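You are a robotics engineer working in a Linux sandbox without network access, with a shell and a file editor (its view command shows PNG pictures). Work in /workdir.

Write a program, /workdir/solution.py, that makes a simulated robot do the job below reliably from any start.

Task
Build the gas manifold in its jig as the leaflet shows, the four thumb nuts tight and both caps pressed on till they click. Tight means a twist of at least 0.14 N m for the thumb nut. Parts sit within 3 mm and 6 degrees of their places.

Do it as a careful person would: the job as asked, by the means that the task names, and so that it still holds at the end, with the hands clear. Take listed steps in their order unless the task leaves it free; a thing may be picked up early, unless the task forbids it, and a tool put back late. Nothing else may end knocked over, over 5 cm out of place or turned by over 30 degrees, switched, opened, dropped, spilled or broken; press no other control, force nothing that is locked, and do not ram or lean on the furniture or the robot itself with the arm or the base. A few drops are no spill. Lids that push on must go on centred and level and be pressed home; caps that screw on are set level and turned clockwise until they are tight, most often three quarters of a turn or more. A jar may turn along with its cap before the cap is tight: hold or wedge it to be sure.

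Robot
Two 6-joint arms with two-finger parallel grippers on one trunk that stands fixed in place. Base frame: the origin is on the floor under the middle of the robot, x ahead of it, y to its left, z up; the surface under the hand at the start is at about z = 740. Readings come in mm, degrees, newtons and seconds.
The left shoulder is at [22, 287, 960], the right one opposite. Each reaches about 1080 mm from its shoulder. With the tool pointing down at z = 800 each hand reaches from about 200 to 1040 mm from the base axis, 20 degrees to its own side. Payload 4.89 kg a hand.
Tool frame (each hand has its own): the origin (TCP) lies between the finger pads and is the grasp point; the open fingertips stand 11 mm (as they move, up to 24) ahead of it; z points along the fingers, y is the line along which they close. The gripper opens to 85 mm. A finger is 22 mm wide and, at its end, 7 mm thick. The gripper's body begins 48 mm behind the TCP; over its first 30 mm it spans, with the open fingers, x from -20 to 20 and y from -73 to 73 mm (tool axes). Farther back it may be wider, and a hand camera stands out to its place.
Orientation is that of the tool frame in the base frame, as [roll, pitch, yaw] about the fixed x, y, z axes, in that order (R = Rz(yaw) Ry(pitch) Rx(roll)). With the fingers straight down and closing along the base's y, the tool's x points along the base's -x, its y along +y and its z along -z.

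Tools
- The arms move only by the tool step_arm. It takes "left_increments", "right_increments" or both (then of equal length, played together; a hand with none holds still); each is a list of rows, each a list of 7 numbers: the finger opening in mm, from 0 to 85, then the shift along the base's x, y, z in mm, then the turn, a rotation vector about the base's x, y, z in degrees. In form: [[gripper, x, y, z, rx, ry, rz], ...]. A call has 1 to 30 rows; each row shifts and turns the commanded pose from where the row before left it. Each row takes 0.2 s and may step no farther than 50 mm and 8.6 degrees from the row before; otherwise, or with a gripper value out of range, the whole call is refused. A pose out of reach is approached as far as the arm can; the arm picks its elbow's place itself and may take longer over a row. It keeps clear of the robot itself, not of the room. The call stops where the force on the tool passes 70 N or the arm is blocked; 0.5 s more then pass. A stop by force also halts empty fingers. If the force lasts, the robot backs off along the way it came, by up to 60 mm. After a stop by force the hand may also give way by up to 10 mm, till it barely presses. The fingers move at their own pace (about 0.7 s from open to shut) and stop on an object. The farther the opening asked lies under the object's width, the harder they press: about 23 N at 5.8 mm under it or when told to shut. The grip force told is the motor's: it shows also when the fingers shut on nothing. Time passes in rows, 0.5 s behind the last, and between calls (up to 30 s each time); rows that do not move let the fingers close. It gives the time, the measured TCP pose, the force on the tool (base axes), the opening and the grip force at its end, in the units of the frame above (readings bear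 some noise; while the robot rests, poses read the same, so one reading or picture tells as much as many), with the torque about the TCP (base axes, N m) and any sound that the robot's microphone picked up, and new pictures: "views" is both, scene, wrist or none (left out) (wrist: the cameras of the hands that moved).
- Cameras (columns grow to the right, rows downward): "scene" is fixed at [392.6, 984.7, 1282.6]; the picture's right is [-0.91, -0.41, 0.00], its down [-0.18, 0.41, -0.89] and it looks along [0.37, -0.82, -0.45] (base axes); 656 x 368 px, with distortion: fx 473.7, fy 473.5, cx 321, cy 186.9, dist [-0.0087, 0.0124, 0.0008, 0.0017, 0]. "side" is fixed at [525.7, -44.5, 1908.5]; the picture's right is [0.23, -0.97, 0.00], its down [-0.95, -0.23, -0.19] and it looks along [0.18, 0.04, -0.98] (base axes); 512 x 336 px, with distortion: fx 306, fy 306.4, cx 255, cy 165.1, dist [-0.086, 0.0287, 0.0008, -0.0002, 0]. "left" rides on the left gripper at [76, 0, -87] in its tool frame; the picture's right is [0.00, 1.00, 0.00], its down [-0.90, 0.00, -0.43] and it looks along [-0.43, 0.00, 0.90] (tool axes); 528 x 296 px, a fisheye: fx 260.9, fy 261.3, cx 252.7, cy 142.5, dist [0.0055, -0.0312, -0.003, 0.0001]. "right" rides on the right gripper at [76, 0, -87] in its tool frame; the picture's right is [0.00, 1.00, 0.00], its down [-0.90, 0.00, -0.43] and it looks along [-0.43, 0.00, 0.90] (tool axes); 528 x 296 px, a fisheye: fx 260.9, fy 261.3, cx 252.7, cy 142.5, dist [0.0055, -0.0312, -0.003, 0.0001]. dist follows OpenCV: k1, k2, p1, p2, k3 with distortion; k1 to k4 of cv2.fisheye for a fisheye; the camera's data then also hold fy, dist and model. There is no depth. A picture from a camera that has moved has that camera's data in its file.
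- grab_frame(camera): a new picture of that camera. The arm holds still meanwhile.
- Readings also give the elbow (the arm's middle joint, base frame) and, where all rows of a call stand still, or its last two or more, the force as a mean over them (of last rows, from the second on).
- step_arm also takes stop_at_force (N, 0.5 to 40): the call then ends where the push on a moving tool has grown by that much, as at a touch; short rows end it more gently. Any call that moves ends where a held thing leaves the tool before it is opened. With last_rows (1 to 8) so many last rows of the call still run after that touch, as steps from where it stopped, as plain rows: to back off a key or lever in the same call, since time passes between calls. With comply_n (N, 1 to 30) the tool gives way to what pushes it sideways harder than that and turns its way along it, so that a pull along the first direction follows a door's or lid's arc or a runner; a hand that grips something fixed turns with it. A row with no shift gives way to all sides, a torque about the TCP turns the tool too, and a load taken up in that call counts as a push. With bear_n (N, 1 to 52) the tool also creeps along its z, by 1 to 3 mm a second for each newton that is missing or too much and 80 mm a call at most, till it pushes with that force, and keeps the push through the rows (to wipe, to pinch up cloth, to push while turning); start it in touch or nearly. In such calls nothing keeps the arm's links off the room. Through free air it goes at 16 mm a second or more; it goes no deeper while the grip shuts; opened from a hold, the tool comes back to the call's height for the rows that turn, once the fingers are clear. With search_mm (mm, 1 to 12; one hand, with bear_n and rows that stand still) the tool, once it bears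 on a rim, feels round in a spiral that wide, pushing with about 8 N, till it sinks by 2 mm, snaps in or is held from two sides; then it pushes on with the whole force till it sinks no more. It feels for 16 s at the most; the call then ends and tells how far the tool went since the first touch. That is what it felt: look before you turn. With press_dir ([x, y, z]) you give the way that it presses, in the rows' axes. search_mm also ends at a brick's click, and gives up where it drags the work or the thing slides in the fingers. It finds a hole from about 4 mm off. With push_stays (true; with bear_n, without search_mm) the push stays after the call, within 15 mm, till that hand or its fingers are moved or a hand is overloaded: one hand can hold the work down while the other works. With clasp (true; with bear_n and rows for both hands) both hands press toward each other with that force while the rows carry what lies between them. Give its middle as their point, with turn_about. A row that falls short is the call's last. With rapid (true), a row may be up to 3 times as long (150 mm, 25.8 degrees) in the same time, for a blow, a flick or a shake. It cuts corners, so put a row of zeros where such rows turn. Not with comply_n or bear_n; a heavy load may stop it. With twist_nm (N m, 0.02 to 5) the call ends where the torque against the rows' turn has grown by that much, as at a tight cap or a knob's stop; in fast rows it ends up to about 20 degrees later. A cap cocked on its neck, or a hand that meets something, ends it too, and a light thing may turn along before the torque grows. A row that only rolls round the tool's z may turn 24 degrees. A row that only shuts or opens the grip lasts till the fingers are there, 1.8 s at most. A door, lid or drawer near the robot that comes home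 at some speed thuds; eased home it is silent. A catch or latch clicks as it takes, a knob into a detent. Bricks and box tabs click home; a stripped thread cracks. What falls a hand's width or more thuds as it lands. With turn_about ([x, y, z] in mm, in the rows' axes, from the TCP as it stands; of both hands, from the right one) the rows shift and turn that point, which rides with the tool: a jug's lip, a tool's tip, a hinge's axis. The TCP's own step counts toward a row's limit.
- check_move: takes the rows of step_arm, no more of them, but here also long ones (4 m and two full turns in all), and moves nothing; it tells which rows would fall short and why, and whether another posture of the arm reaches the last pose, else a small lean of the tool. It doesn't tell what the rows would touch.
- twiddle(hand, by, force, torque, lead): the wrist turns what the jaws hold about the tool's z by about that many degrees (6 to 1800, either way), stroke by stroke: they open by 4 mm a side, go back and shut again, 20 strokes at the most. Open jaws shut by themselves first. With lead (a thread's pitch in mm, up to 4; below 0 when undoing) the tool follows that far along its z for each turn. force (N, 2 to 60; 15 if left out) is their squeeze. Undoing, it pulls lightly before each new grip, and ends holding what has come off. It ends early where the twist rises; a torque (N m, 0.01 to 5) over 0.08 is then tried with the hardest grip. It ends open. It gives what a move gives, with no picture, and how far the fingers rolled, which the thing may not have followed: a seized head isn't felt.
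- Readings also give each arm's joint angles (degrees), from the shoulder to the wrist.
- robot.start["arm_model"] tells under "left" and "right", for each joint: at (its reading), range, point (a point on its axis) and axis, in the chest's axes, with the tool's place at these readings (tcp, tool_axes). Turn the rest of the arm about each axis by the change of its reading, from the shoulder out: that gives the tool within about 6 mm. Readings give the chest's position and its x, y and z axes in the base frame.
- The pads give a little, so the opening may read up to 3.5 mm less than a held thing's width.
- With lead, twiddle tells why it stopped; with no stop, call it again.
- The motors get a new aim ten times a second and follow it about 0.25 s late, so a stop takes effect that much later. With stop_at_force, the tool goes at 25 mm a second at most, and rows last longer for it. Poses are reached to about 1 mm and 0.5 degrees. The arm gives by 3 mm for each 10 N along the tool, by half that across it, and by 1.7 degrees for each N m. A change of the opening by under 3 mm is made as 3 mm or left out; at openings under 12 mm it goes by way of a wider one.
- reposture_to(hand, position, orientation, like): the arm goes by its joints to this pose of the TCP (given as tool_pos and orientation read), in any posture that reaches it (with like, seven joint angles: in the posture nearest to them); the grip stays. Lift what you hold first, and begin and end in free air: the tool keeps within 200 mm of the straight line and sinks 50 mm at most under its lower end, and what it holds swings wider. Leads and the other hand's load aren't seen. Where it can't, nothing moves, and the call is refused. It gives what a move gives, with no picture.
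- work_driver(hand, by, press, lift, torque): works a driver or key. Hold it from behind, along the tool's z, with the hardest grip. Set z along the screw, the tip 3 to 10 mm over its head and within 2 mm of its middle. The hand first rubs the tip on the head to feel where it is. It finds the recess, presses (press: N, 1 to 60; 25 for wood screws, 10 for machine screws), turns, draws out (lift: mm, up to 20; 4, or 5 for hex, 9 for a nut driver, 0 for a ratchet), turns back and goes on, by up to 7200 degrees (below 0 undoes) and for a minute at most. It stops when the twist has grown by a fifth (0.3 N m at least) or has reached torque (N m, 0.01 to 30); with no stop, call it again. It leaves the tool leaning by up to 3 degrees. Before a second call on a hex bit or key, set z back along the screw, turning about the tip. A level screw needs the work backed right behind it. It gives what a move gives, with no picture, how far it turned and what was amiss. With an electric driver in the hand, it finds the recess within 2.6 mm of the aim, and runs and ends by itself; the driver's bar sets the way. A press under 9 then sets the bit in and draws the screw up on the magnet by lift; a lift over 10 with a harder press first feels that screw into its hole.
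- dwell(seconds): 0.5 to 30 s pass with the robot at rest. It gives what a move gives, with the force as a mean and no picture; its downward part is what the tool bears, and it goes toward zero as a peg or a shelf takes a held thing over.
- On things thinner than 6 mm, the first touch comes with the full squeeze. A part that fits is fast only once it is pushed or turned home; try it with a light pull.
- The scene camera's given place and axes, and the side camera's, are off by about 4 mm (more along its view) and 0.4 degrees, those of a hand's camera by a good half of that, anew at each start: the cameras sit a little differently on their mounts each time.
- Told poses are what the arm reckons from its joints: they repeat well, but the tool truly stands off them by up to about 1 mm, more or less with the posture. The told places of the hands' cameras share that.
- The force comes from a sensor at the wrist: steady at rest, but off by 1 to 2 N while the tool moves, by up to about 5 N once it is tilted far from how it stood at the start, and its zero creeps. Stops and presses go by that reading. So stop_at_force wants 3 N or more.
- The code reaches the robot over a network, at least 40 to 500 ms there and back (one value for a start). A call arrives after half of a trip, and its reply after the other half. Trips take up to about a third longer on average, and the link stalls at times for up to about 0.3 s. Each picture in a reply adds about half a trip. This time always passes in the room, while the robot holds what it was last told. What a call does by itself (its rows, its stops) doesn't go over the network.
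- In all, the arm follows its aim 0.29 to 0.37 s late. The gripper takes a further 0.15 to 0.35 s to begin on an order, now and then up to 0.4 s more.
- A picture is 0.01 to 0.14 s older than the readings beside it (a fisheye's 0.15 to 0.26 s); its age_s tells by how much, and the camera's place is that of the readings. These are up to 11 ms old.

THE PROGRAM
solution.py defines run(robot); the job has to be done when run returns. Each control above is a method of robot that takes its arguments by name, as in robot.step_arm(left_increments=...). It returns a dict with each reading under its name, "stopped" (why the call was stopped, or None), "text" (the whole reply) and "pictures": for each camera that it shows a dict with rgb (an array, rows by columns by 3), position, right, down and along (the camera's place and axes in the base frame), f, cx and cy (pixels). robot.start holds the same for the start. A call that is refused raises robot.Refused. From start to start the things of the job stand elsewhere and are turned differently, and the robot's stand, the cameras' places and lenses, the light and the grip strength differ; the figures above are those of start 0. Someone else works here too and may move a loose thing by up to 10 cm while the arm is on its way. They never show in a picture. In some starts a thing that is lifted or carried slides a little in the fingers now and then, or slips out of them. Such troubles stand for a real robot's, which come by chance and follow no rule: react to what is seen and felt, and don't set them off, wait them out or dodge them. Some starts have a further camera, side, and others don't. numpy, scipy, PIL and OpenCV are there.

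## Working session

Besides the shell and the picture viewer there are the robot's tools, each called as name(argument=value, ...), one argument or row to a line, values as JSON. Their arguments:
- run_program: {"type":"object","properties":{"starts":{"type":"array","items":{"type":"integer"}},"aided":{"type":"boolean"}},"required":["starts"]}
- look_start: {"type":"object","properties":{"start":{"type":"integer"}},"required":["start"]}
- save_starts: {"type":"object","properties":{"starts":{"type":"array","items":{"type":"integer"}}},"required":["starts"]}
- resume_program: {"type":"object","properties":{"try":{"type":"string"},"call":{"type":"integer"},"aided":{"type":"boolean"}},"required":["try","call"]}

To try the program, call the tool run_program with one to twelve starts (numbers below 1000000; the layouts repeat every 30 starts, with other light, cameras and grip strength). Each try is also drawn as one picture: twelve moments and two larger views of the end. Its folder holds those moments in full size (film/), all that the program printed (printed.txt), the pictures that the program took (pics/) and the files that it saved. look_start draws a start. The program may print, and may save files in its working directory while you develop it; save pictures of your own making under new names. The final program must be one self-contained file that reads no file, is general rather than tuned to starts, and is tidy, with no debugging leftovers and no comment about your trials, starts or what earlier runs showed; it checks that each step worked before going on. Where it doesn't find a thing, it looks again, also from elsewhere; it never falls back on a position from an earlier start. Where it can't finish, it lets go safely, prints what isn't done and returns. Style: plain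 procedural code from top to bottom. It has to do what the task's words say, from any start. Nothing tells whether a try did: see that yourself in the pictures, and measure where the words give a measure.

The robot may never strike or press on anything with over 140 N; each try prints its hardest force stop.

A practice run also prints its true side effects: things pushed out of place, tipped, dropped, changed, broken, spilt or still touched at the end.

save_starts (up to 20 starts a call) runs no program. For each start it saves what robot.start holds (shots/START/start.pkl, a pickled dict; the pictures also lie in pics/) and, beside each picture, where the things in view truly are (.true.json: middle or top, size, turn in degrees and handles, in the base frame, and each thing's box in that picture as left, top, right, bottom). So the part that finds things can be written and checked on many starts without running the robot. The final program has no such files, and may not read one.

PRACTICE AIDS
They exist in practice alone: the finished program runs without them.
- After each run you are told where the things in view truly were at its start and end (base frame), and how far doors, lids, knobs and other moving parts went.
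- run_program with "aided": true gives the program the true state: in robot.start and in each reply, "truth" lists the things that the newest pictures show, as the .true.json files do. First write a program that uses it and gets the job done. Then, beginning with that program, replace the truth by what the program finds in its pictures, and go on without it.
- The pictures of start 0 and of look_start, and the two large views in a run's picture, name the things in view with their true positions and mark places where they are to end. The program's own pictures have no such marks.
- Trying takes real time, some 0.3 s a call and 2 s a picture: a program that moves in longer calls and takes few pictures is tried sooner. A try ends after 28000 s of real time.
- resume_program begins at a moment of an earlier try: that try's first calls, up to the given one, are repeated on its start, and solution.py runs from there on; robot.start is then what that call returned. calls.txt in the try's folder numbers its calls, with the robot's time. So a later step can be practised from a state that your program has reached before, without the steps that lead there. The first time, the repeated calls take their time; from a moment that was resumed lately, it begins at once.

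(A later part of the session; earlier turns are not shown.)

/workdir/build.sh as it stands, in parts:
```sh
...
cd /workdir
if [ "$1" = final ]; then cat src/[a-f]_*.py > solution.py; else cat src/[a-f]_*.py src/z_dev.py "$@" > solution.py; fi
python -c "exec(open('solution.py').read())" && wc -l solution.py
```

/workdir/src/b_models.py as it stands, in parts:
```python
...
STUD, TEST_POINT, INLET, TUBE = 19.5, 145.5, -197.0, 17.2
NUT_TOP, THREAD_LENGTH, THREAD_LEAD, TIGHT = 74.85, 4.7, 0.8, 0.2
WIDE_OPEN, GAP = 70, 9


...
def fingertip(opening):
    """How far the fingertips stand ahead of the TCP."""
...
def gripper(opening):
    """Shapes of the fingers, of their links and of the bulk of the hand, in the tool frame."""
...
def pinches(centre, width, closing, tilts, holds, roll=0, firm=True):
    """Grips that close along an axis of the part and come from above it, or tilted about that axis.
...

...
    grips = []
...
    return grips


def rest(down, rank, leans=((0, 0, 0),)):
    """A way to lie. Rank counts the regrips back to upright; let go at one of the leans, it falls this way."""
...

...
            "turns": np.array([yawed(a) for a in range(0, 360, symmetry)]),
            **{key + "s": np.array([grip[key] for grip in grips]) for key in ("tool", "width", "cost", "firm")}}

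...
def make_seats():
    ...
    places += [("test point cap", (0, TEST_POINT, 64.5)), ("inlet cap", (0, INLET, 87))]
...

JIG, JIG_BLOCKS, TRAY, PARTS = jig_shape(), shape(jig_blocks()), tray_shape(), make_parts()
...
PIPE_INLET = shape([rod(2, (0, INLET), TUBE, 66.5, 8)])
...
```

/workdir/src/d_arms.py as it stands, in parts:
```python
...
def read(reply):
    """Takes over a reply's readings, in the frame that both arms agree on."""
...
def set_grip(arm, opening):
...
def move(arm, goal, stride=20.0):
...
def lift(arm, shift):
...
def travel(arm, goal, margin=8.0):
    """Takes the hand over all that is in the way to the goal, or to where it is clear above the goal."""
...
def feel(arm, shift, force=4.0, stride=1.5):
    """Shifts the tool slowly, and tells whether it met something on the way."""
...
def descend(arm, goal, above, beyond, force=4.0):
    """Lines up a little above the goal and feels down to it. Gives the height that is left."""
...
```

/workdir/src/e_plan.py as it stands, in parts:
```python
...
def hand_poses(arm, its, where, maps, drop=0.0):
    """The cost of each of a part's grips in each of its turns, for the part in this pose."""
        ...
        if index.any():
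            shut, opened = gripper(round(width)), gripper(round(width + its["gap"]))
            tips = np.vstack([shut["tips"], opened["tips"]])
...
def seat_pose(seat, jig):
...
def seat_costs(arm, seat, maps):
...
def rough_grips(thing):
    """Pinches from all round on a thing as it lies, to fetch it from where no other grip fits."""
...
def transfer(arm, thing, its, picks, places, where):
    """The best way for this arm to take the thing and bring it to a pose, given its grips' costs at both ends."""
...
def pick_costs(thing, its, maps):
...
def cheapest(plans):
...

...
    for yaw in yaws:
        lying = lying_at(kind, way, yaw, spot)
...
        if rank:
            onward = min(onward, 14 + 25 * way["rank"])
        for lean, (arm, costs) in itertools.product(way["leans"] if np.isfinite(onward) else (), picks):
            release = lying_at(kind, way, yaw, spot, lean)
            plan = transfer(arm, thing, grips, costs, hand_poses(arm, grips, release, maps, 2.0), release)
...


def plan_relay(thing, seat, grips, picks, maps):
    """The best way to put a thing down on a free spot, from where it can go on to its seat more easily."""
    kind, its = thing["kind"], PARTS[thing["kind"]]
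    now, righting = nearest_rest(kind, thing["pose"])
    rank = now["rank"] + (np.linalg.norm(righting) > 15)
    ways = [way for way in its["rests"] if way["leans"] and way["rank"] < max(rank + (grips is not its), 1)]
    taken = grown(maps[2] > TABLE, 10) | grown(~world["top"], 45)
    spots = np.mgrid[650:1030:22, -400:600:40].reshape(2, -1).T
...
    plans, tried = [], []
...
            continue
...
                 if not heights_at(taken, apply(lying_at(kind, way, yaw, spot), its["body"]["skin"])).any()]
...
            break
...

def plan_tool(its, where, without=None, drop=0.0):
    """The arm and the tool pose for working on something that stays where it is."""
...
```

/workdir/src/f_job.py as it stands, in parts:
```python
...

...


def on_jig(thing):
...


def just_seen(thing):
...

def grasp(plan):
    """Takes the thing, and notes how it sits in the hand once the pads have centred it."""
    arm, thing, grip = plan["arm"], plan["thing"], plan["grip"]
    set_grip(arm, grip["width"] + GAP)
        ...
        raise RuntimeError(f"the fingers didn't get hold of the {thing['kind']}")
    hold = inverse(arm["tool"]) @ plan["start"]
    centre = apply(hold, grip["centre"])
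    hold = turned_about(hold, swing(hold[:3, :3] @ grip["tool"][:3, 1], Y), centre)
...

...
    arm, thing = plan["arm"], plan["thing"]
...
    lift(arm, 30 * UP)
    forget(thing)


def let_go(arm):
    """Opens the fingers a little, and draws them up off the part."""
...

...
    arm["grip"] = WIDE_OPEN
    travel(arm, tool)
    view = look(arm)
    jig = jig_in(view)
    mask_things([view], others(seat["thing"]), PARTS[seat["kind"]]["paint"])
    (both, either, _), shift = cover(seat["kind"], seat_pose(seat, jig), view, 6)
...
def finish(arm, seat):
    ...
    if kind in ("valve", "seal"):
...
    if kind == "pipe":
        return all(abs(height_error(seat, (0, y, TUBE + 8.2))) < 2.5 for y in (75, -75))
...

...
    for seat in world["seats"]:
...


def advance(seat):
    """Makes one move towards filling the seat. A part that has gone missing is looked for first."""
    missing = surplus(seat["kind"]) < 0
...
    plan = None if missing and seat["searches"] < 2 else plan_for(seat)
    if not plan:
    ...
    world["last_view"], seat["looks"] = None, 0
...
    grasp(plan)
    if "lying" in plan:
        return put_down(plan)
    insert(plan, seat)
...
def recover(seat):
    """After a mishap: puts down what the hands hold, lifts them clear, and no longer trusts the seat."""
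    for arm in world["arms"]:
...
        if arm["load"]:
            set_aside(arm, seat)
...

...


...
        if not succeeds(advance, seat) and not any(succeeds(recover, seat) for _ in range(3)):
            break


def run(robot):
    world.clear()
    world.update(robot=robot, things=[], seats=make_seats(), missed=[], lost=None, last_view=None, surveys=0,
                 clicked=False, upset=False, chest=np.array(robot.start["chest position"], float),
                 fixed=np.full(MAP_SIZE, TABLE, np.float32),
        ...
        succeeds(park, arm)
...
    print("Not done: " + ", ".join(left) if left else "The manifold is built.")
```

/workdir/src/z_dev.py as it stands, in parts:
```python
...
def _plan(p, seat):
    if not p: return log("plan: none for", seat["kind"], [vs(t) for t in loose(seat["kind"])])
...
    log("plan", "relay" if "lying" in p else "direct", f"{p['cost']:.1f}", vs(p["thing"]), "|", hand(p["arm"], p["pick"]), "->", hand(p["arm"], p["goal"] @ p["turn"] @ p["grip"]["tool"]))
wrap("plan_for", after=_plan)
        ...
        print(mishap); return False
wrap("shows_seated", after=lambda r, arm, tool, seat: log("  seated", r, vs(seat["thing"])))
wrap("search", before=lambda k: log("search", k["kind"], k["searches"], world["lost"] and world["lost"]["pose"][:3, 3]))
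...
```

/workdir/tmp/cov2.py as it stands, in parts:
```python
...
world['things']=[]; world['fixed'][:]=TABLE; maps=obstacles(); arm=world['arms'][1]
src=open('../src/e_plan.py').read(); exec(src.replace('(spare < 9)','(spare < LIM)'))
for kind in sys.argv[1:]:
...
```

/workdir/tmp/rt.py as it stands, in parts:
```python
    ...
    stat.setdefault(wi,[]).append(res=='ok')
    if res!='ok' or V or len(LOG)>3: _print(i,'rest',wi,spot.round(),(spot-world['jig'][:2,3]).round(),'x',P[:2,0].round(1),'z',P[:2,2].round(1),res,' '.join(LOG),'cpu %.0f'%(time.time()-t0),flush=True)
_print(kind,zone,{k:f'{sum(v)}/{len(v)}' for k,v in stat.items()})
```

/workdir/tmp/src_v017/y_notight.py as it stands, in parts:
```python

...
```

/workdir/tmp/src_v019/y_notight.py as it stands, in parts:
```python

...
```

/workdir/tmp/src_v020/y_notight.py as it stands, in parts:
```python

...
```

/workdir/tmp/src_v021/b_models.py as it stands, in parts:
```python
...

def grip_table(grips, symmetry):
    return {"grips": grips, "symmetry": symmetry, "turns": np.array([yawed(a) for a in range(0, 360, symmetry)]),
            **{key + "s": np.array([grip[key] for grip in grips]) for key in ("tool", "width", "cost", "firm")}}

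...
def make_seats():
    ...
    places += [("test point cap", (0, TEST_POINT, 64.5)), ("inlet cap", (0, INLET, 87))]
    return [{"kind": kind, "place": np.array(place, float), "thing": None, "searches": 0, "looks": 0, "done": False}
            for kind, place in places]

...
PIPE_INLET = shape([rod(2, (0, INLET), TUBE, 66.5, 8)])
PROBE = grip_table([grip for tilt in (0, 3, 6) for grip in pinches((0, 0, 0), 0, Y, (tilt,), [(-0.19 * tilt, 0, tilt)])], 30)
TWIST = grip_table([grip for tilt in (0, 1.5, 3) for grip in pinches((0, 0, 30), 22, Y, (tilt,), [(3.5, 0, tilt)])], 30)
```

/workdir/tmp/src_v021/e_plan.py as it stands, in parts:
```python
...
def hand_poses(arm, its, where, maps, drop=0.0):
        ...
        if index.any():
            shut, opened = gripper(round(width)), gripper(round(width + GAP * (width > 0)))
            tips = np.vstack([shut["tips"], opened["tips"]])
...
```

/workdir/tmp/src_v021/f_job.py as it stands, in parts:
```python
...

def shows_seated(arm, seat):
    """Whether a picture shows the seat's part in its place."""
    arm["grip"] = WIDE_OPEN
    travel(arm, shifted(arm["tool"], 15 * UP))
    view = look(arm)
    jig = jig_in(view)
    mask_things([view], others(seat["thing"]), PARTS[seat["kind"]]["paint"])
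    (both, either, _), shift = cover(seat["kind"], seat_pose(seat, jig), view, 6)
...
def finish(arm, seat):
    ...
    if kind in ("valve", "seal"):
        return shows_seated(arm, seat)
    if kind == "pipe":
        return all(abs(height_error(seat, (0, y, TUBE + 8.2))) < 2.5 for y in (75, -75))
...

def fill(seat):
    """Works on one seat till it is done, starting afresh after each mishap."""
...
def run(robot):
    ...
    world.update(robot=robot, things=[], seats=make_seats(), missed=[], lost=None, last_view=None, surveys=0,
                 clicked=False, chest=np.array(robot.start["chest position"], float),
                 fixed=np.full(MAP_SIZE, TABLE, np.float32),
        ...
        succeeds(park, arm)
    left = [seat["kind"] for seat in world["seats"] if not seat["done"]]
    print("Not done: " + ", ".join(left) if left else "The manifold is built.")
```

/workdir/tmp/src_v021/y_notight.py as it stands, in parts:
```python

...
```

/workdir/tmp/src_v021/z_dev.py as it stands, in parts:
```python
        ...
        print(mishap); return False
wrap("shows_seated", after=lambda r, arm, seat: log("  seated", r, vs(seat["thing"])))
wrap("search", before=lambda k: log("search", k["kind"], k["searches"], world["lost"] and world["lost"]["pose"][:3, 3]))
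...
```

```bash
cd /workdir; python - <<'EOF'
import re
def sub(path, old, new, count=1):
    s=open(path).read(); assert old in s, (path, old); open(path,'w').write(s.replace(old,new,count))
B,D,E,F='src/b_models.py','src/d_arms.py','src/e_plan.py','src/f_job.py'
sub(B,'NUT_TOP, THREAD_LENGTH, THREAD_LEAD, TIGHT = 74.85, 4.7, 0.8, 0.2\n','NUT_TOP, THREAD_LENGTH, THREAD_LEAD, TIGHT = 74.85, 4.7, 0.8, 0.2\nWIDE_OPEN, GAP = 70, 9\n')
sub(D,'WIDE_OPEN, GAP = 70, 9\n','')
sub(B,'''def rest(down, rank''','''def finger_stands():
    """Ways to stand a fingertip on the floor just behind the origin, to push along x."""
    grips = []
    for width, yaw, tilt, side, aside in itertools.product((0, 45, 65, 85), range(0, 360, 90), (0, 15, -15),
                                                           (1, -1), (0, 4, -4)):
        rotation = turn(yaw * UP) @ turn((180 + tilt) * Y)
        across = side * (width / 2 + np.array([0 if width else -7, 7]))
        tip = np.array([(x, y, fingertip(width)) for x in (-11, 11) for y in across]) @ rotation.T
        tcp = -tip[:, 0].max(), aside - tip[:, 1].mean(), 1.5 - tip[:, 2].min()
        grips.append({"tool": pose(tcp, rotation), "width": width, "firm": False,
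                      "cost": abs(aside) / 3 + abs(tilt) / 10 + 15 / np.ptp(tip[:, 1])})
    return grips


def rest(down, rank''')
sub(B,'''def grip_table(grips, symmetry):
    return {"grips": grips, "symmetry": symmetry, "turns": np.array([yawed(a) for a in range(0, 360, symmetry)]),
''','''def grip_table(grips, symmetry, gap=GAP):
    """Grips that hold again after each turn by the symmetry. The fingers come in wider by the gap."""
    return {"grips": grips, "symmetry": symmetry, "gap": gap,
            "turns": np.array([yawed(a) for a in range(0, 360, symmetry)]),
''')
sub(B,'''PROBE = grip_table([grip for tilt in (0, 3, 6) for grip in pinches((0, 0, 0), 0, Y, (tilt,), [(-0.19 * tilt, 0, tilt)])], 30)
TWIST = grip_table([grip for tilt in (0, 1.5, 3) for grip in pinches((0, 0, 30), 22, Y, (tilt,), [(3.5, 0, tilt)])], 30)
''','''PROBE = grip_table([grip for a in (0, 3, 6) for grip in pinches((0, 0, 0), 0, Y, (a,), [(-0.19 * a, 0, a)])], 30, 0)
TWIST = grip_table([grip for a in (0, 1.5, 3) for grip in pinches((0, 0, 30), 22, Y, (a,), [(3.5, 0, a)])], 30)
SWEEP = grip_table(finger_stands(), 360, 0)
''')
sub(E,'gripper(round(width + GAP * (width > 0)))','gripper(round(width + its["gap"]))')
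s=open(E).read()
a=s.index('def plan_relay('); b=s.index('def plan_tool(')
s=s[:a]+'''def relays(thing, seat, grips, picks, maps, way, spot, yaws, rank):
    """Plans that leave a thing of this rank lying a given way on a spot, with the cost of going on from there."""
    kind, plans = thing["kind"], []
    next_moves = [(arm, next_move_costs(arm, seat, way, spot, maps)) for arm in world["arms"]]
    for yaw in yaws:
        lying = lying_at(kind, way, yaw, spot)
        onward = min((hand_poses(arm, PARTS[kind], lying, maps).min(0) + costs).min() for arm, costs in next_moves)
        dead_end = way["rank"] > 0 and not np.isfinite(onward)
        if rank:
            onward = min(onward, 14 + 25 * way["rank"])
        for lean, (arm, costs) in itertools.product(way["leans"] if np.isfinite(onward) else (), picks):
            release = lying_at(kind, way, yaw, spot, lean)
            plan = transfer(arm, thing, grips, costs, hand_poses(arm, grips, release, maps, 2.0), release)
            plan["cost"] += onward + np.linalg.norm(lean) / 10
            plans.append(dict(plan, lying=lying, dead_end=dead_end))
    return plans


def plan_relay(thing, seat, grips, picks, maps):
    """The best way to put a thing down on a free spot, from where it can go on to its seat more easily."""
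    kind, its = thing["kind"], PARTS[thing["kind"]]
    now, righting = nearest_rest(kind, thing["pose"])
    rank = now["rank"] + (np.linalg.norm(righting) > 15)
    ways = [way for way in its["rests"] if way["leans"] and way["rank"] < max(rank + (grips is not its), 1)]
    taken = grown(maps[2] > TABLE, 10) | grown(~world["top"], 45)
    spots = np.mgrid[650:1030:22, -400:600:40].reshape(2, -1).T
    middle = seat_pose(seat, world["jig"])[:2, 3] if kind == "pipe" or rank else world["chest"][:2] + (690, 0)
    away = np.linalg.norm(spots - middle, axis=1) + 0.5 * np.linalg.norm(spots - thing["pose"][:2, 3], axis=1)
    plans, tried = [], []
    for spot in spots[np.argsort(away)]:
        if heights_at(taken, spot) or any(distance(spot, other) < 60 for other in tried):
            continue
        room = [[yaw for yaw in range(0, 360 if way["down"][2] > -0.99 else grips["symmetry"], 30)
                 if not heights_at(taken, apply(lying_at(kind, way, yaw, spot), its["body"]["skin"])).any()]
                for way in ways]
        tried += [spot] if any(room) else []
        for way, yaws in zip(ways, room):
            plans += relays(thing, seat, grips, picks, maps, way, spot, yaws, rank) if yaws else []
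        best = cheapest(plans)
        if len(tried) >= (2 if best and not best["dead_end"] else 10):
            break
    return cheapest(plans)


def free_after(thing, shift, maps):
    """Whether the thing, pushed by this shift, lies on a level surface with room to spare for the fingers."""
    kind, its = thing["kind"], PARTS[thing["kind"]]
    righting = nearest_rest(kind, thing["pose"])[1]
    end = shifted(turned_about(thing["pose"], righting, apply(thing["pose"], its["body"]["middle"])), shift)
    under = heights_at(maps[1], apply(end, its["body"]["points"]))
    end[2, 3] = under.max() - lowest(kind, end[:3, :3])
    return np.ptp(under) < 1 and bool(pick_costs({"pose": end}, its, [maps[2]] * 3))


def plan_sweep(thing, maps):
    """The best way to push a thing with a fingertip from where it can't be gripped to where it can."""
    body, with_it, plans = PARTS[thing["kind"]]["body"], obstacles(), []
    points, middle = apply(thing["pose"], body["points"]), apply(thing["pose"], body["middle"])
    floor = min(supports(thing["kind"], middle), key=lambda z: abs(z - points[:, 2].min()))
    core = (points + middle) / 2
    for yaw in range(0, 360, 30):
        start = pose((*middle[:2], floor), world["jig"][:3, :3] @ turn(yaw * UP))
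        way = start[:3, 0]
        start = shifted(start, (((points - middle) @ way).min() - 3) * way)
        for arm, costs in pick_costs({"pose": start}, SWEEP, with_it):
            costs = costs[0] + SWEEP["costs"]
            for length in range(8, 130, 8):
                costs += hand_poses(arm, SWEEP, shifted(start, length * way), maps)[0] / 8
                if np.isinf(costs).all() or (heights_at(maps[0], core + (length - 3) * way) > core[:, 2] + 1).any():
                    break
                if length > 20 and free_after(thing, (length - 3) * way, maps):
                    grip = SWEEP["grips"][costs.argmin()]
                    plans.append({"cost": costs.min() + length / 20, "arm": arm, "thing": thing, "grip": grip,
                                  "pick": start @ grip["tool"], "stroke": length * way})
                    break
    return cheapest(plans)


def plan_for(seat):
    """The best next move towards filling the seat: straight there, else by way of the table, else a push."""
    its, goal, options = PARTS[seat["kind"]], seat_pose(seat, world["jig"]), []
    for thing in loose(seat["kind"]):
        maps = obstacles(thing)
        picks = pick_costs(thing, its, maps)
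        direct = cheapest([transfer(arm, thing, its, costs, seat_costs(arm, seat, maps), goal) for arm, costs in picks])
        rank = not on_jig(thing), not just_seen(thing), direct["cost"] if direct else np.inf
        options.append((rank, thing, picks, maps, direct))
    options.sort(key=lambda option: option[0])
    easy = [option for option in options if option[0][2] < 9]
    for _, thing, picks, maps, direct in options:
        misses = sum(distance(tool[:2, 3], thing["pose"][:2, 3]) < 35 for tool in world["missed"])
        plan = misses > 2 and plan_sweep(thing, maps) or direct and direct["cost"] < 9 and direct
        if not plan and picks and (on_jig(thing) or not easy):
            relay = plan_relay(thing, seat, its, picks, maps)
            plan = cheapest([plan for plan in (direct, relay and dict(relay, cost=relay["cost"] + 3)) if plan])
        if plan:
            return plan
    for _, thing, _, maps, _ in options:
        grips = rough_grips(thing)
        picks = pick_costs(thing, grips, maps)
        plan = picks and plan_relay(thing, seat, grips, picks, maps) or plan_sweep(thing, maps)
        if plan:
            return plan
    return None


'''+s[b:]
open(E,'w').write(s)

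sub(F,'''def let_go(arm):''','''def sweep(plan):
    """Stands a fingertip behind the thing and pushes it along what it lies on."""
    arm, thing = plan["arm"], plan["thing"]
    world["missed"] = [plan["pick"]]
    set_grip(arm, plan["grip"]["width"])
    if descend(arm, plan["pick"], 10.0, 1.5) < 2:
        move(arm, shifted(arm["tool"], 1.5 * UP))
        feel(arm, plan["stroke"], 8.0, 3.0)
        thing["pose"] = shifted(thing["pose"], (arm["tool"] - plan["pick"])[:3, 3] * (1, 1, 0))
        move(arm, shifted(arm["tool"], -2 * unit(plan["stroke"])))
    lift(arm, 30 * UP)
    forget(thing)


def let_go(arm):''')
sub(F,'''def shows_seated(arm, seat):
    """Whether a picture shows the seat's part in its place."""
    arm["grip"] = WIDE_OPEN
    travel(arm, shifted(arm["tool"], 15 * UP))
    view = look(arm)
    jig = jig_in(view)
''','''def shows_seated(arm, tool, seat):
    """Whether a picture from this tool pose shows the seat's part in its place."""
    arm["grip"] = WIDE_OPEN
    travel(arm, tool)
    view = look(arm)
    jig = jig_in(view)
''')
sub(F,'''        return shows_seated(arm, seat)
''','''        return shows_seated(arm, shifted(arm["tool"], 15 * UP), seat)
''')
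sub(F,'''def advance(seat):
    """Makes one move towards filling the seat. A part that has gone missing is looked for first."""
    missing = surplus(seat["kind"]) < 0
''','''def review():
    """Looks at the seated valves and seals again. One that is out of place counts as lost."""
    world["upset"] = False
    for seat in world["seats"]:
        if seat["done"] and not any(shows_seated(*plan_tool(PROBE, seat_pose(seat, world["jig"]) @ pose(point)), seat)
                                    for point in ((0, 0, 50), (-30, 0, 65))):
            print(f"the {seat['kind']} at {seat['place'][1]:.0f} mm is out of place")
            for other in world["seats"]:
                if other["done"] and other["place"][1] == seat["place"][1] and other["place"][2] >= seat["place"][2]:
                    other["done"] = False
                    forget(other["thing"])


def advance(seat):
    """Makes one move towards filling the seat. A part that has gone missing is looked for first."""
    missing = surplus(seat["kind"]) < 0
    if world["upset"] and seat["kind"] in ("valve", "seal", "pipe") and not missing and not any(map(on_jig, loose())):
        return review()
''')
sub(F,'''    grasp(plan)
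    if "lying" in plan:
''','''    world["upset"] |= on_jig(thing)
    if "stroke" in plan:
        return sweep(plan)
    grasp(plan)
    if "lying" in plan:
''')
sub(F,'''    """After a mishap: puts down what the hands hold, lifts them clear, and no longer trusts the seat."""
    for arm in world["arms"]:
''','''    """After a mishap: puts down what the hands hold, lifts them clear, and no longer trusts the seat."""
    for arm in world["arms"]:
        world["upset"] |= over_jig(arm["tool"][:3, 3], 50)
''')
sub(F,'''def on_jig(thing):
    middle = apply(inverse(world["jig"]) @ thing["pose"], PARTS[thing["kind"]]["body"]["middle"])
    return abs(middle[0]) < 65 and -222 < middle[1] < 197
''','''def over_jig(point, margin=0):
    x, y, _ = apply(inverse(world["jig"]), point)
    return abs(x) < 65 + margin and -222 - margin < y < 197 + margin


def on_jig(thing):
    return over_jig(apply(thing["pose"], PARTS[thing["kind"]]["body"]["middle"]))
''')
s=open(F).read()
a=s.index('def fill(seat):'); b=s.index('def run(robot):')
s=s[:a]+'''def unfilled():
    return [seat for seat in world["seats"] if not seat["done"]]


def build():
    """Always works on the first seat that isn't done, starting afresh after each mishap."""
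    while unfilled() and unfilled()[0]["moves"] < 45 and unfilled()[0]["searches"] < 9:
        seat = unfilled()[0]
        seat["moves"] += 1
        if not succeeds(advance, seat) and not any(succeeds(recover, seat) for _ in range(3)):
            break


'''+s[b:]
s=s.replace('''        for seat in world["seats"]:
            if not fill(seat):
                break
''','''        build()
''').replace('''    left = [seat["kind"] for seat in world["seats"] if not seat["done"]]
''','''    left = [seat["kind"] for seat in unfilled()]
''').replace('''                 clicked=False, chest=''','''                 clicked=False, upset=False, chest=''')
open(F,'w').write(s)
sub(B,'''    return [{"kind": kind, "place": np.array(place, float), "thing": None, "searches": 0, "looks": 0, "done": False}
            for kind, place in places]''','''    return [{"kind": kind, "place": np.array(place, float), "thing": None, "done": False,
             "moves": 0, "searches": 0, "looks": 0} for kind, place in places]''')
Z='src/z_dev.py'
sub(Z,'''    log("plan", "relay"''','''    if "stroke" in p: return log("plan sweep", f"{p['cost']:.1f}", vs(p["thing"]), "|", hand(p["arm"], p["pick"]), p["grip"]["width"], p["stroke"])
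    log("plan", "relay"''')
sub(Z,'after=lambda r, arm, seat: log("  seated"','after=lambda r, arm, tool, seat: log("  seated"')
EOF
sed -i 's/shows_seated=lambda a,s:True/shows_seated=lambda a,t,s:True/; s/lost=None,clicked=False,last_view=None,chest/lost=None,upset=False,clicked=False,last_view=None,chest/' tmp/kt.py
sed -i 's/lost=None, clicked=False/lost=None, upset=False, clicked=False/' tmp/rp.py
./build.sh; cat tmp/st_a.log tmp/st_b.log | cut -c1-200
```

```text
1919 solution.py
```

```bash
cd /workdir; python - <<'EOF'
def sub(path, old, new, count=1):
    s=open(path).read(); assert old in s, (path, old); open(path,'w').write(s.replace(old,new,count))
F='src/f_job.py'
sub(F,'''    hold = inverse(arm["tool"]) @ plan["start"]
''','''    world["missed"] = []
    hold = inverse(arm["tool"]) @ plan["start"]
''')
sub('tmp/rt.py','stat={}','''_sw=sweep
def sweep(p):
    t=p['thing']; F.w=0; _sw(p); its=PARTS[t['kind']]; m=apply(t['pose'],its['body']['middle'])
    P=turned_about(t['pose'],nearest_rest(t['kind'],t['pose'])[1],m); P[2,3]=heights_at(obstacles()[0],m)-lowest(t['kind'],P[:3,:3]); t['pose']=P; world['things'].append(t)
    LOG.append(f"S(w{p['grip']['width']},{p['stroke'][:2].round()})")
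stat={}''')
sub('tmp/rt.py',"if res!='ok' or V or len(LOG)>3:","if res!='ok' or V or len(LOG)>3 or 'S' in ''.join(LOG):")
EOF
sleep 200; cat tmp/st_a.log tmp/st_b.log | cut -c1-200
```

```text
0 19  True missed [] t 19.3 [  35. -336.] 0 [254.  85.] -3 [ 613 1270 -532  734]
1 19  True missed [] t 18.8 [  34. -337.] 0 [231. -31.] -4 [ 667 1243 -583  686]
2 19 pipe0.66 True missed [] t 18.8 [  35. -338.] 0 [265.  63.] -7 [ 616 1228 -634  635]
3 19  True missed [] t 18.5 [  34. -337.] 0 [224. -53.] -3 [ 613 1279 -535  734]
4 19 test0.70<[991. 232. 748.] tilt 0 true manifold pipe [ 60.7 133.4 -24.6] 0> True missed [] t 18.0 [  35. -337.] 0 [263.   8.] 6 [ 616 1228 -535  737]
5 19  True missed [] t 16.9 [  35. -337.] 0 [235.  93.] -3 [ 616 1279 -484  785]
6 19  True missed [] t 16.6 [  35. -337.] 0 [270. -45.] 5 [ 613 1249 -586  686]
7 19  True missed [] t 19.0 [  34. -337.] 0 [193.  97.] 4 [ 616 1246 -586  686]
8 19  True missed [] t 19.0 [  35. -337.] 0 [247.  34.] -3 [ 616 1270 -535  734]
20 19 pipe0.70 True missed [] t 19.3 [  35. -336.] 0 [264. -48.] -5 [ 616 1279 -484  785]
21 19  True missed [] t 18.5 [  35. -338.] 0 [ 256. -100.] 7 [ 616 1258 -586  686]
22 19  True missed [] t 20.6 [  35. -337.] 0 [239. -15.] -5 [ 616 1246 -583  686]
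23 19  True missed [] t 18.3 [  35. -337.] 0 [182.  32.] 3 [ 616 1264 -634  635]
24 19 pipe0.66 nut0.79<[ 783. -110.  751.] tilt 90 true thumb nut [ 1.   0.1 -2. ] 96> True missed [] t 17.2 [  35. -337.] 0 [231.  50.] 7 [ 616 1282 -484  788]
25 19  True missed [] t 17.4 [  34. -337.] 0 [ 224. -113.] 9 [ 616 1276 -583  686]
26 19  True missed [] t 16.0 [  35. -337.] 0 [208.  74.] 2 [ 664 1246 -586  686]
27 19  True missed [] t 19.4 [  34. -337.] 0 [218.  67.] -11 [ 616 1243 -532  737]
28 19 pipe0.69 True missed [] t 19.6 [  35. -337.] 0 [214. -30.] -4 [ 616 1279 -436  836]
```

```bash
cd /workdir/tmp; sleep 130; tail -n 6 st_a.log | cut -c1-200; tail -n 3 st_b.log | cut -c1-200; export OMP_NUM_THREADS=1; (N=3 timeout 440 python rt.py seal j 0 1 2 3 4 5 > r1.log 2>&1 &); N=3 timeout 440 python rt.py g j 0 1 2 3 > r2.log 2>&1; sleep 1; cat r1.log r2.log
```

```text
8 19  True missed [] t 19.0 [  35. -337.] 0 [247.  34.] -3 [ 616 1270 -535  734]
9 19 pipe0.67 True missed [] t 19.5 [  34. -337.] 0 [239. -71.] 2 [ 616 1270 -484  785]
10 19 pipe0.68 True missed [] t 18.4 [  34. -337.] 0 [240.  86.] 1 [ 664 1288 -535  737]
11 19 nut0.67 True missed [] t 21.5 [  35. -338.] 0 [ 222. -148.] 2 [ 616 1267 -637  635]
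12 19 pipe0.69 True missed [] t 18.9 [  34. -337.] 0 [258.  21.] 7 [ 616 1258 -532  737]
13 19 nut0.66<[ 752. -361.  743.] tilt 77 true thumb nut [ 2.2 -1.2 -6.5] 77> True missed [] t 19.4 [  37. -336.] 0 [238. -31.] -5 [ 616 1249 -535  737]
29 19  True missed [] t 18.9 [  35. -338.] 0 [187. -49.] -1 [ 613 1279 -538  737]
35 19 pipe0.69 seal0.70 test0.69 sadd0.62 True missed [] t 21.8 [  34. -336.] 0 [235.  93.] -3 [ 610 1243 -487  788]
58 19 pipe0.68 True missed [] t 19.3 [  35. -338.] 0 [215. -30.] -4 [ 613 1285 -436  849]
0 rest 0 [750. 238.] [-55. 126.] x [1.  0.2] z [ 0. -0.] ok S(w65,[-35. -20.]) D(0,0) cpu 7
1 rest 1 [831. -77.] [ -25. -139.] x [ 0. -0.] z [ 1.  -0.2] ok S(w45,[-64.   0.]) R0(15,30) D(0,0) cpu 5
2 rest 0 [756. -83.] [-49. -95.] x [-0.5 -0.8] z [-0.  0.] ok S(w85,[-42. -24.]) D(0,0) cpu 7
2 rest 1 [799. 151.] [ -6. 139.] x [-0. -0.] z [-0.8 -0.7] ok S(w45,[-88.   0.]) R0(58,2) D(0,0) cpu 7
3 rest 0 [821. 177.] [16. 65.] x [-0.3  1. ] z [0. 0.] ok S(w45,[72. -0.]) D(0,0) cpu 5
3 rest 1 [848. 135.] [43. 22.] x [-0.  0.] z [-1.   0.2] ok S(w65,[21. 12.]) R0(30,15) D(0,0) cpu 5
4 rest 0 [850.  94.] [ 44. -19.] x [-0.9  0.4] z [0. 0.] ok S(w45,[-12.  21.]) D(0,0) cpu 5
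5 rest 0 [756. 108.] [-49. -54.] x [-0.8  0.5] z [0. 0.] ok S(w65,[-42.  24.]) D(0,0) cpu 7
5 rest 1 [849. 294.] [ 44. 131.] x [0. 0.] z [1.  0.1] ok S(w45,[40. -0.]) R0(0,45) D(0,0) cpu 3
seal j {0: '18/18', 1: '18/18'}
0 rest 1 [829. 112.] [24. -0.] x [-0.  0.] z [-0.4  0.9] FAIL KeyError('test point cap')  cpu 1
1 rest 0 [905. -20.] [ 49. -82.] x [-0.9  0.5] z [0. 0.] FAIL KeyError('test point cap')  cpu 0
1 rest 2 [ 892. -114.] [  36. -176.] x [ 0.5 -0.9] z [-0. -0.] ok rR2(0,0) R1(45,45) R0(33,35) D(0,0) cpu 21
2 rest 0 [788.  11.] [-18.  -1.] x [0.2 1. ] z [ 0. -0.] FAIL KeyError('test point cap')  cpu 1
2 rest 2 [859. -18.] [ 53. -31.] x [-0.4  0.9] z [0. 0.] ok rR2(0,0) R1(45,45) R0(22,46) D(0,0) cpu 26
2 rest 2 [756. -39.] [-50. -52.] x [-0.7  0.7] z [0. 0.] ok rR2(24,24) R1(45,45) R0(22,46) D(0,0) cpu 33
3 rest 0 [762.  61.] [-43. -51.] x [-1.  -0.1] z [-0.  0.] FAIL KeyError('test point cap')  cpu 1
3 rest 1 [848. 135.] [43. 22.] x [-0.  0.] z [-1.   0.2] FAIL KeyError('test point cap')  cpu 1
3 rest 1 [782. 194.] [-22.  82.] x [-0. -0.] z [-0.2 -1. ] FAIL KeyError('test point cap')  cpu 1
3 rest 2 [856. 181.] [51. 69.] x [0.2 1. ] z [ 0. -0.] ok rR2(12,12) R1(45,45) R0(33,57) D(0,0) cpu 16
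test point cap j {0: '9/12', 1: '9/12', 2: '12/12'}
```

```bash
cd /workdir; sed -i 's/range(0, 360, 90), (0, 15, -15),/range(0, 360, 90), (0, 15, -15, 35, -35),/' src/b_models.py; cd tmp; export OMP_NUM_THREADS=1; (N=3 timeout 500 python rt.py i j 0 1 2 3 > r1.log 2>&1 &); N=3 timeout 500 python rt.py g j 0 1 2 3 > r2.log 2>&1; sleep 20; cat r1.log r2.log
```

```text
0 rest 0 [829. 112.] [24. -0.] x [-0.4  0.9] z [0. 0.] FAIL KeyError('inlet cap')  cpu 1
1 rest 2 [885.  62.] [30. -0.] x [0.6 0.8] z [ 0. -0.] FAIL KeyError('inlet cap')  cpu 1
1 rest 2 [910. -38.] [  55. -100.] x [ 0.6 -0.8] z [-0. -0.] FAIL KeyError('inlet cap')  cpu 1
3 rest 1 [780.  41.] [-24. -71.] x [0. 0.] z [0.2 1. ] FAIL KeyError('inlet cap')  cpu 1
inlet cap j {0: '11/12', 1: '11/12', 2: '10/12'}
0 rest 1 [829. 112.] [24. -0.] x [-0.  0.] z [-0.4  0.9] FAIL KeyError('test point cap')  cpu 1
1 rest 0 [905. -20.] [ 49. -82.] x [-0.9  0.5] z [0. 0.] FAIL KeyError('test point cap')  cpu 1
1 rest 2 [ 892. -114.] [  36. -176.] x [ 0.5 -0.9] z [-0. -0.] ok rR2(0,0) R1(45,45) R0(33,35) D(0,0) cpu 21
2 rest 0 [788.  11.] [-18.  -1.] x [0.2 1. ] z [ 0. -0.] FAIL KeyError('test point cap')  cpu 1
2 rest 2 [859. -18.] [ 53. -31.] x [-0.4  0.9] z [0. 0.] ok rR2(0,0) R1(45,45) R0(22,46) D(0,0) cpu 26
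2 rest 2 [756. -39.] [-50. -52.] x [-0.7  0.7] z [0. 0.] ok rR2(24,24) R1(45,45) R0(22,46) D(0,0) cpu 32
3 rest 0 [762.  61.] [-43. -51.] x [-1.  -0.1] z [-0.  0.] FAIL KeyError('test point cap')  cpu 1
3 rest 1 [848. 135.] [43. 22.] x [-0.  0.] z [-1.   0.2] FAIL KeyError('test point cap')  cpu 1
3 rest 1 [782. 194.] [-22.  82.] x [-0. -0.] z [-0.2 -1. ] FAIL KeyError('test point cap')  cpu 1
3 rest 2 [856. 181.] [51. 69.] x [0.2 1. ] z [ 0. -0.] ok rR2(12,12) R1(45,45) R0(33,57) D(0,0) cpu 15
test point cap j {0: '9/12', 1: '9/12', 2: '12/12'}
```

```bash
cd /workdir; cat > src/y_drop2.py <<'EOF'

import random
SPOTS = {("valve", 1): [(0, 76), (8, 100), (5, 70), (-10, 120)], ("seal", 0): [(-6, 140)], ("seal", 1): [(30, -237), (-20, -140)],
         ("seal", 2): [(-48, -95), (44, -19)], ("nut", 1): [(45, 75), (-45, 0)]}
DROP = {("nut", 0), ("nut", 3), ("test point cap", 0), ("inlet cap", 0)}
_insert0, _step0 = insert, step
def insert(plan, seat):
    if "rng" not in DEV: DEV["rng"] = random.Random(int(world["jig"][1, 3] * 1000))
    key = seat["kind"], [s is seat for s in world["seats"] if s["kind"] == seat["kind"]].index(True)
    if not seat.get("tried"):
        seat["tried"] = True
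        DEV["drop"] = key in DROP
        if key in SPOTS:
            arm = plan["arm"]; spot = DEV["rng"].choice(SPOTS[key])
            goal = seat_pose({"place": np.array([*spot, 14.0])}, world["jig"]) @ plan["turn"] @ inverse(arm["hold"])
            travel(arm, goal, 2.0)
            log("DROP", key, spot, arm["load"]["pose"][:3, 3])
            read(world["robot"].step_arm(**{arm["name"] + "_increments": [[arm["opening"] + 10, 0, 0, 0, 0, 0, 0]]}))
            thing, arm["load"] = arm["load"], None
            arm["grip"] = arm["opening"]
            forget(thing)
            raise RuntimeError("injected")
    try: _insert0(plan, seat)
    finally: DEV["drop"] = False
def step(arm, shifts, **options):
    if DEV.get("drop") and arm["load"] and len(shifts) > 5 and np.linalg.norm(np.sum(shifts, 0)[:2]) > 30:
        DEV["drop"] = False
        r = DEV["rng"]; k = r.randint(1, 3)
        rows = [[float(0 if i < k else arm["opening"] + 10), *map(float, s)] for i, s in enumerate(shifts[:k + 3])]
        read(world["robot"].step_arm(**{arm["name"] + "_increments": rows}))
        log("DROP", arm["load"]["kind"], apply(inverse(world["jig"]), bbc(arm["load"]["kind"], arm["load"]["pose"])))
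        return _step0(arm, np.zeros((1, 6)))
    return _step0(arm, shifts, **options)
EOF
./build.sh src/y_notight.py src/y_drop2.py; cd tmp; export OMP_NUM_THREADS=1; timeout 200 python kt.py 3 10 2>&1 | tail -20; (nohup sh -c 'python kt.py $(seq 0 29) > kt.log 2>&1; for k in valve saddle nut seal; do for z in j y; do N=2 python rt.py $k $z 0 1 2 3; done; done > rt.log 2>&1' >/dev/null 2>&1 &)
```

```text
1960 solution.py
3 [805. 112.]
  {'inspect': 19, 'grasp': 19} sim 835 cpu 11 spare 12.6 roll 155
10 [855. 112.]
     direct pipe [1004.  125.  773.] 5.0 l t26 y-88 -> [855. 112. 773.] l t26 y-92
     direct nut [ 755. -124.  749.] 6.3 r t16 y19 -> [875.  74. 785.] r t62 y30
     relay nut [1057. -131.  749.] 14.8 r t46 y21 -> [722. -71. 745.] r t12 y60
  {'inspect': 20, 'grasp': 20} sim 863 cpu 15 spare 4.0 roll 134
```

run_program(
  starts=[3,10,21,26],
  aided=true,
)

```text
start 3: the program ran to its end; ended at 1154 s after 595 calls; force stops 0; side effects: none; picture: runs/025_start3/film.png
truly, at the start (base frame, mm): manifold pipe middle [929.0, 211.0, 773.0], turned -87.0 degrees; stud valve middle [653.0, 126.0, 760.0], turned -158.0 degrees; pipe saddle middle [740.0, -245.0, 752.0], turned 147.0 degrees; stud valve middle [715.0, 313.0, 760.0], turned -14.0 degrees; pipe saddle middle [750.0, -351.0, 752.0], turned -64.0 degrees; stud valve middle [778.0, 447.0, 760.0], turned 177.0 degrees; pipe saddle middle [671.0, -144.0, 752.0], turned 112.0 degrees; stud valve middle [675.0, 460.0, 760.0], turned 131.0 degrees; pipe saddle middle [670.0, -337.0, 752.0], turned -63.0 degrees; thumb nut middle [1032.0, -227.0, 749.0], turned 10.0 degrees; thumb nut middle [675.0, -56.0, 749.0], turned 55.0 degrees; thumb nut middle [783.0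, -435.0, 749.0], turned -129.0 degrees; thumb nut middle [973.0, -255.0, 749.0], turned 35.0 degrees; inlet dust cap middle [830.0, 538.0, 749.0], turned -173.0 degrees; test point cap middle [870.0, 444.0, 748.0], turned -166.0 degrees
truly, at the end (base frame, mm): manifold pipe middle [929.0, 211.0, 773.0], turned -87.0 degrees; stud valve middle [797.0, 225.0, 772.0], turned -90.0 degrees; spigot seal middle [804.0, 74.0, 780.0], turned -158.0 degrees; pipe saddle middle [740.0, -245.0, 752.0], turned 147.0 degrees; stud valve middle [798.0, -1.0, 772.0], turned -90.0 degrees; spigot seal middle [805.0, 225.0, 780.0], turned -87.0 degrees; pipe saddle middle [750.0, -351.0, 752.0], turned -64.0 degrees; stud valve middle [797.0, 150.0, 772.0], turned -90.0 degrees; spigot seal middle [804.0, 149.0, 780.0], turned -84.0 degrees; pipe saddle middle [671.0, -144.0, 752.0], turned 112.0 degrees; stud valve middle [797.0, 75.0, 772.0], turned -90.0 degrees; spigot seal middle [759.0, 9.0, 754.0], turned -117.0 degrees; pipe saddle middle [670.0, -337.0, 752.0], turned -63.0 degrees; thumb nut middle [1032.0, -227.0, 749.0], turned 10.0 degrees; thumb nut middle [675.0, -56.0, 749.0], turned 55.0 degrees; thumb nut middle [783.0, -435.0, 749.0], turned -129.0 degrees
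180 (RuntimeError('injected'),)
518 (RuntimeError('injected'),)
605 (RuntimeError('injected'),)
697 (RuntimeError('injected'),)
1154 ('Not done: seal, pipe, saddle, saddle, saddle, saddle, nut, nut, nut, nut, test point cap, inlet cap',)
sim 1154 s, real 1640 s, cpu 168, pics 172

start 10: the program ran to its end; ended at 1171 s after 582 calls; force stops 0; side effects: none; picture: runs/025_start10/film.png
truly, at the start (base frame, mm): manifold pipe middle [1002.0, 125.0, 773.0], turned -86.0 degrees; stud valve middle [753.0, 356.0, 760.0], turned 47.0 degrees; spigot seal middle [864.0, -165.0, 764.0], turned -90.0 degrees; pipe saddle middle [714.0, -42.0, 752.0], turned 46.0 degrees; stud valve middle [755.0, 491.0, 760.0], turned -145.0 degrees; spigot seal middle [864.0, -205.0, 764.0], turned -90.0 degrees; pipe saddle middle [758.0, -220.0, 752.0], turned 108.0 degrees; stud valve middle [739.0, 94.0, 760.0], turned 166.0 degrees; spigot seal middle [864.0, -245.0, 764.0], turned -90.0 degrees; pipe saddle middle [858.0, -397.0, 752.0], turned 81.0 degrees; stud valve middle [953.0, 542.0, 760.0], turned -62.0 degrees; spigot seal middle [864.0, -285.0, 764.0], turned -90.0 degrees; pipe saddle middle [698.0, -343.0, 752.0], turned -168.0 degrees; thumb nut middle [755.0, -124.0, 749.0], turned 126.0 degrees; thumb nut middle [1024.0, -210.0, 749.0], turned -6.0 degrees; thumb nut middle [1059.0, -132.0, 749.0], turned 179.0 degrees
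truly, at the end (base frame, mm): manifold pipe middle [1002.0, 125.0, 773.0], turned -86.0 degrees; stud valve middle [847.0, 74.0, 772.0], turned -90.0 degrees; spigot seal middle [848.0, 254.0, 758.0], turned -11.0 degrees; pipe saddle middle [714.0, -42.0, 752.0], turned 46.0 degrees; stud valve middle [847.0, 225.0, 772.0], turned -90.0 degrees; spigot seal middle [854.0, 225.0, 780.0], turned -46.0 degrees; pipe saddle middle [758.0, -220.0, 752.0], turned 108.0 degrees; stud valve middle [847.0, 150.0, 772.0], turned -90.0 degrees; spigot seal middle [854.0, 151.0, 780.0], turned -21.0 degrees; pipe saddle middle [858.0, -397.0, 752.0], turned 81.0 degrees; stud valve middle [848.0, -1.0, 772.0], turned -90.0 degrees; spigot seal middle [777.0, -26.0, 742.0], turned -156.0 degrees; pipe saddle middle [698.0, -343.0, 752.0], turned -168.0 degrees; thumb nut middle [755.0, -124.0, 749.0], turned 126.0 degrees; thumb nut middle [1024.0, -210.0, 749.0], turned -6.0 degrees; thumb nut middle [1059.0, -132.0, 749.0], turned 179.0 degrees
183 (RuntimeError('injected'),)
432 (RuntimeError('injected'),)
526 (RuntimeError('injected'),)
1171 ('Not done: seal, seal, pipe, saddle, saddle, saddle, saddle, nut, nut, nut, nut, test point cap, inlet cap',)
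sim 1171 s, real 1606 s, cpu 133, pics 171

start 21: the program ran to its end; ended at 1930 s after 1016 calls; force stops 0; side effects: none; picture: runs/025_start21/film.png
truly, at the start (base frame, mm): manifold pipe middle [956.0, 79.0, 773.0], turned 96.0 degrees; stud valve middle [683.0, 51.0, 760.0], turned -162.0 degrees; pipe saddle middle [945.0, -301.0, 752.0], turned -57.0 degrees; stud valve middle [665.0, 199.0, 760.0], turned 57.0 degrees; pipe saddle middle [978.0, -237.0, 752.0], turned -148.0 degrees; stud valve middle [929.0, 542.0, 760.0], turned 62.0 degrees; pipe saddle middle [668.0, -411.0, 752.0], turned 100.0 degrees; stud valve middle [774.0, 337.0, 760.0], turned -107.0 degrees; pipe saddle middle [691.0, -119.0, 752.0], turned 111.0 degrees; thumb nut middle [737.0, -288.0, 749.0], turned -179.0 degrees; thumb nut middle [728.0, -412.0, 749.0], turned 148.0 degrees; thumb nut middle [674.0, -300.0, 749.0], turned -117.0 degrees; thumb nut middle [726.0, -186.0, 749.0], turned 126.0 degrees; inlet dust cap middle [910.0, 319.0, 749.0], turned 89.0 degrees; test point cap middle [851.0, 282.0, 748.0], turned 71.0 degrees
truly, at the end (base frame, mm): manifold pipe middle [956.0, 79.0, 773.0], turned 96.0 degrees; stud valve middle [797.0, -50.0, 772.0], turned -90.0 degrees; spigot seal middle [805.0, 100.0, 780.0], turned -63.0 degrees; pipe saddle middle [945.0, -301.0, 752.0], turned -57.0 degrees; stud valve middle [797.0, 25.0, 772.0], turned -90.0 degrees; spigot seal middle [805.0, 175.0, 780.0], turned -111.0 degrees; pipe saddle middle [978.0, -237.0, 752.0], turned -148.0 degrees; stud valve middle [797.0, 100.0, 772.0], turned -90.0 degrees; pipe saddle middle [668.0, -411.0, 752.0], turned 100.0 degrees; stud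 valve middle [797.0, 175.0, 772.0], turned -90.0 degrees; spigot seal middle [804.0, 26.0, 780.0], turned -43.0 degrees; pipe saddle middle [691.0, -119.0, 752.0], turned 111.0 degrees; thumb nut middle [737.0, -288.0, 749.0], turned -179.0 degrees; thumb nut middle [728.0, -412.0, 749.0], turned 148.0 degrees; thumb nut middle [674.0, -300.0, 749.0], turned -117.0 degrees; thumb nut middle [726.0, -186.0, 749.0], turned 126.0 degrees
136 (RuntimeError('the valve slipped out of the fingers'),)
220 (RuntimeError('injected'),)
272 (RuntimeError('the valve slipped out of the fingers'),)
589 (RuntimeError('injected'),)
691 (RuntimeError('injected'),)
832 (RuntimeError('injected'),)
911 ('the valve at -38 mm is out of place',)
1523 (RuntimeError("the fingers didn't get hold of the seal"),)
1930 ('Not done: seal, pipe, saddle, saddle, saddle, saddle, nut, nut, nut, nut, test point cap, inlet cap',)
sim 1930 s, real 2571 s, cpu 286, pics 297

start 26: the program ran to its end; ended at 1087 s after 548 calls; force stops 0; side effects: none; picture: runs/025_start26/film.png
truly, at the start (base frame, mm): manifold pipe middle [995.0, -35.0, 773.0], turned 87.0 degrees; stud valve middle [727.0, 415.0, 760.0], turned -7.0 degrees; pipe saddle middle [726.0, -54.0, 752.0], turned 119.0 degrees; stud valve middle [757.0, 137.0, 760.0], turned -41.0 degrees; pipe saddle middle [703.0, -238.0, 752.0], turned 21.0 degrees; stud valve middle [969.0, 491.0, 760.0], turned 64.0 degrees; pipe saddle middle [985.0, -284.0, 752.0], turned -154.0 degrees; stud valve middle [710.0, 239.0, 760.0], turned -82.0 degrees; pipe saddle middle [910.0, -438.0, 752.0], turned -176.0 degrees; thumb nut middle [744.0, 19.0, 749.0], turned -110.0 degrees; thumb nut middle [916.0, -317.0, 757.0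], turned 33.0 degrees; thumb nut middle [762.0, -425.0, 749.0], turned -89.0 degrees; thumb nut middle [766.0, -276.0, 749.0], turned -170.0 degrees; inlet dust cap middle [913.0, 326.0, 749.0], turned 105.0 degrees; test point cap middle [1003.0, 232.0, 748.0], turned 96.0 degrees
truly, at the end (base frame, mm): manifold pipe middle [995.0, -35.0, 773.0], turned 87.0 degrees; stud valve middle [847.0, 100.0, 772.0], turned -90.0 degrees; spigot seal middle [855.0, 101.0, 780.0], turned -59.0 degrees; pipe saddle middle [726.0, -54.0, 752.0], turned 119.0 degrees; stud valve middle [847.0, 25.0, 772.0], turned -90.0 degrees; spigot seal middle [855.0, 175.0, 780.0], turned -92.0 degrees; pipe saddle middle [703.0, -238.0, 752.0], turned 21.0 degrees; stud valve middle [847.0, -50.0, 772.0], turned -90.0 degrees; spigot seal middle [844.0, 206.0, 759.0], turned 135.0 degrees; pipe saddle middle [985.0, -284.0, 752.0], turned -154.0 degrees; stud valve middle [848.0, 175.0, 772.0], turned -90.0 degrees; spigot seal middle [898.0, 44.0, 754.0], turned -33.0 degrees; pipe saddle middle [910.0, -438.0, 752.0], turned -176.0 degrees; thumb nut middle [744.0, 19.0, 749.0], turned -110.0 degrees; thumb nut middle [916.0, -317.0, 757.0], turned 33.0 degrees; thumb nut middle [762.0, -425.0, 749.0], turned -89.0 degrees
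190 (RuntimeError('injected'),)
479 (RuntimeError('injected'),)
572 (RuntimeError('injected'),)
826 (RuntimeError('injected'),)
1087 ('Not done: seal, seal, pipe, saddle, saddle, saddle, saddle, nut, nut, nut, nut, test point cap, inlet cap',)
sim 1087 s, real 1504 s, cpu 150, pics 154
```

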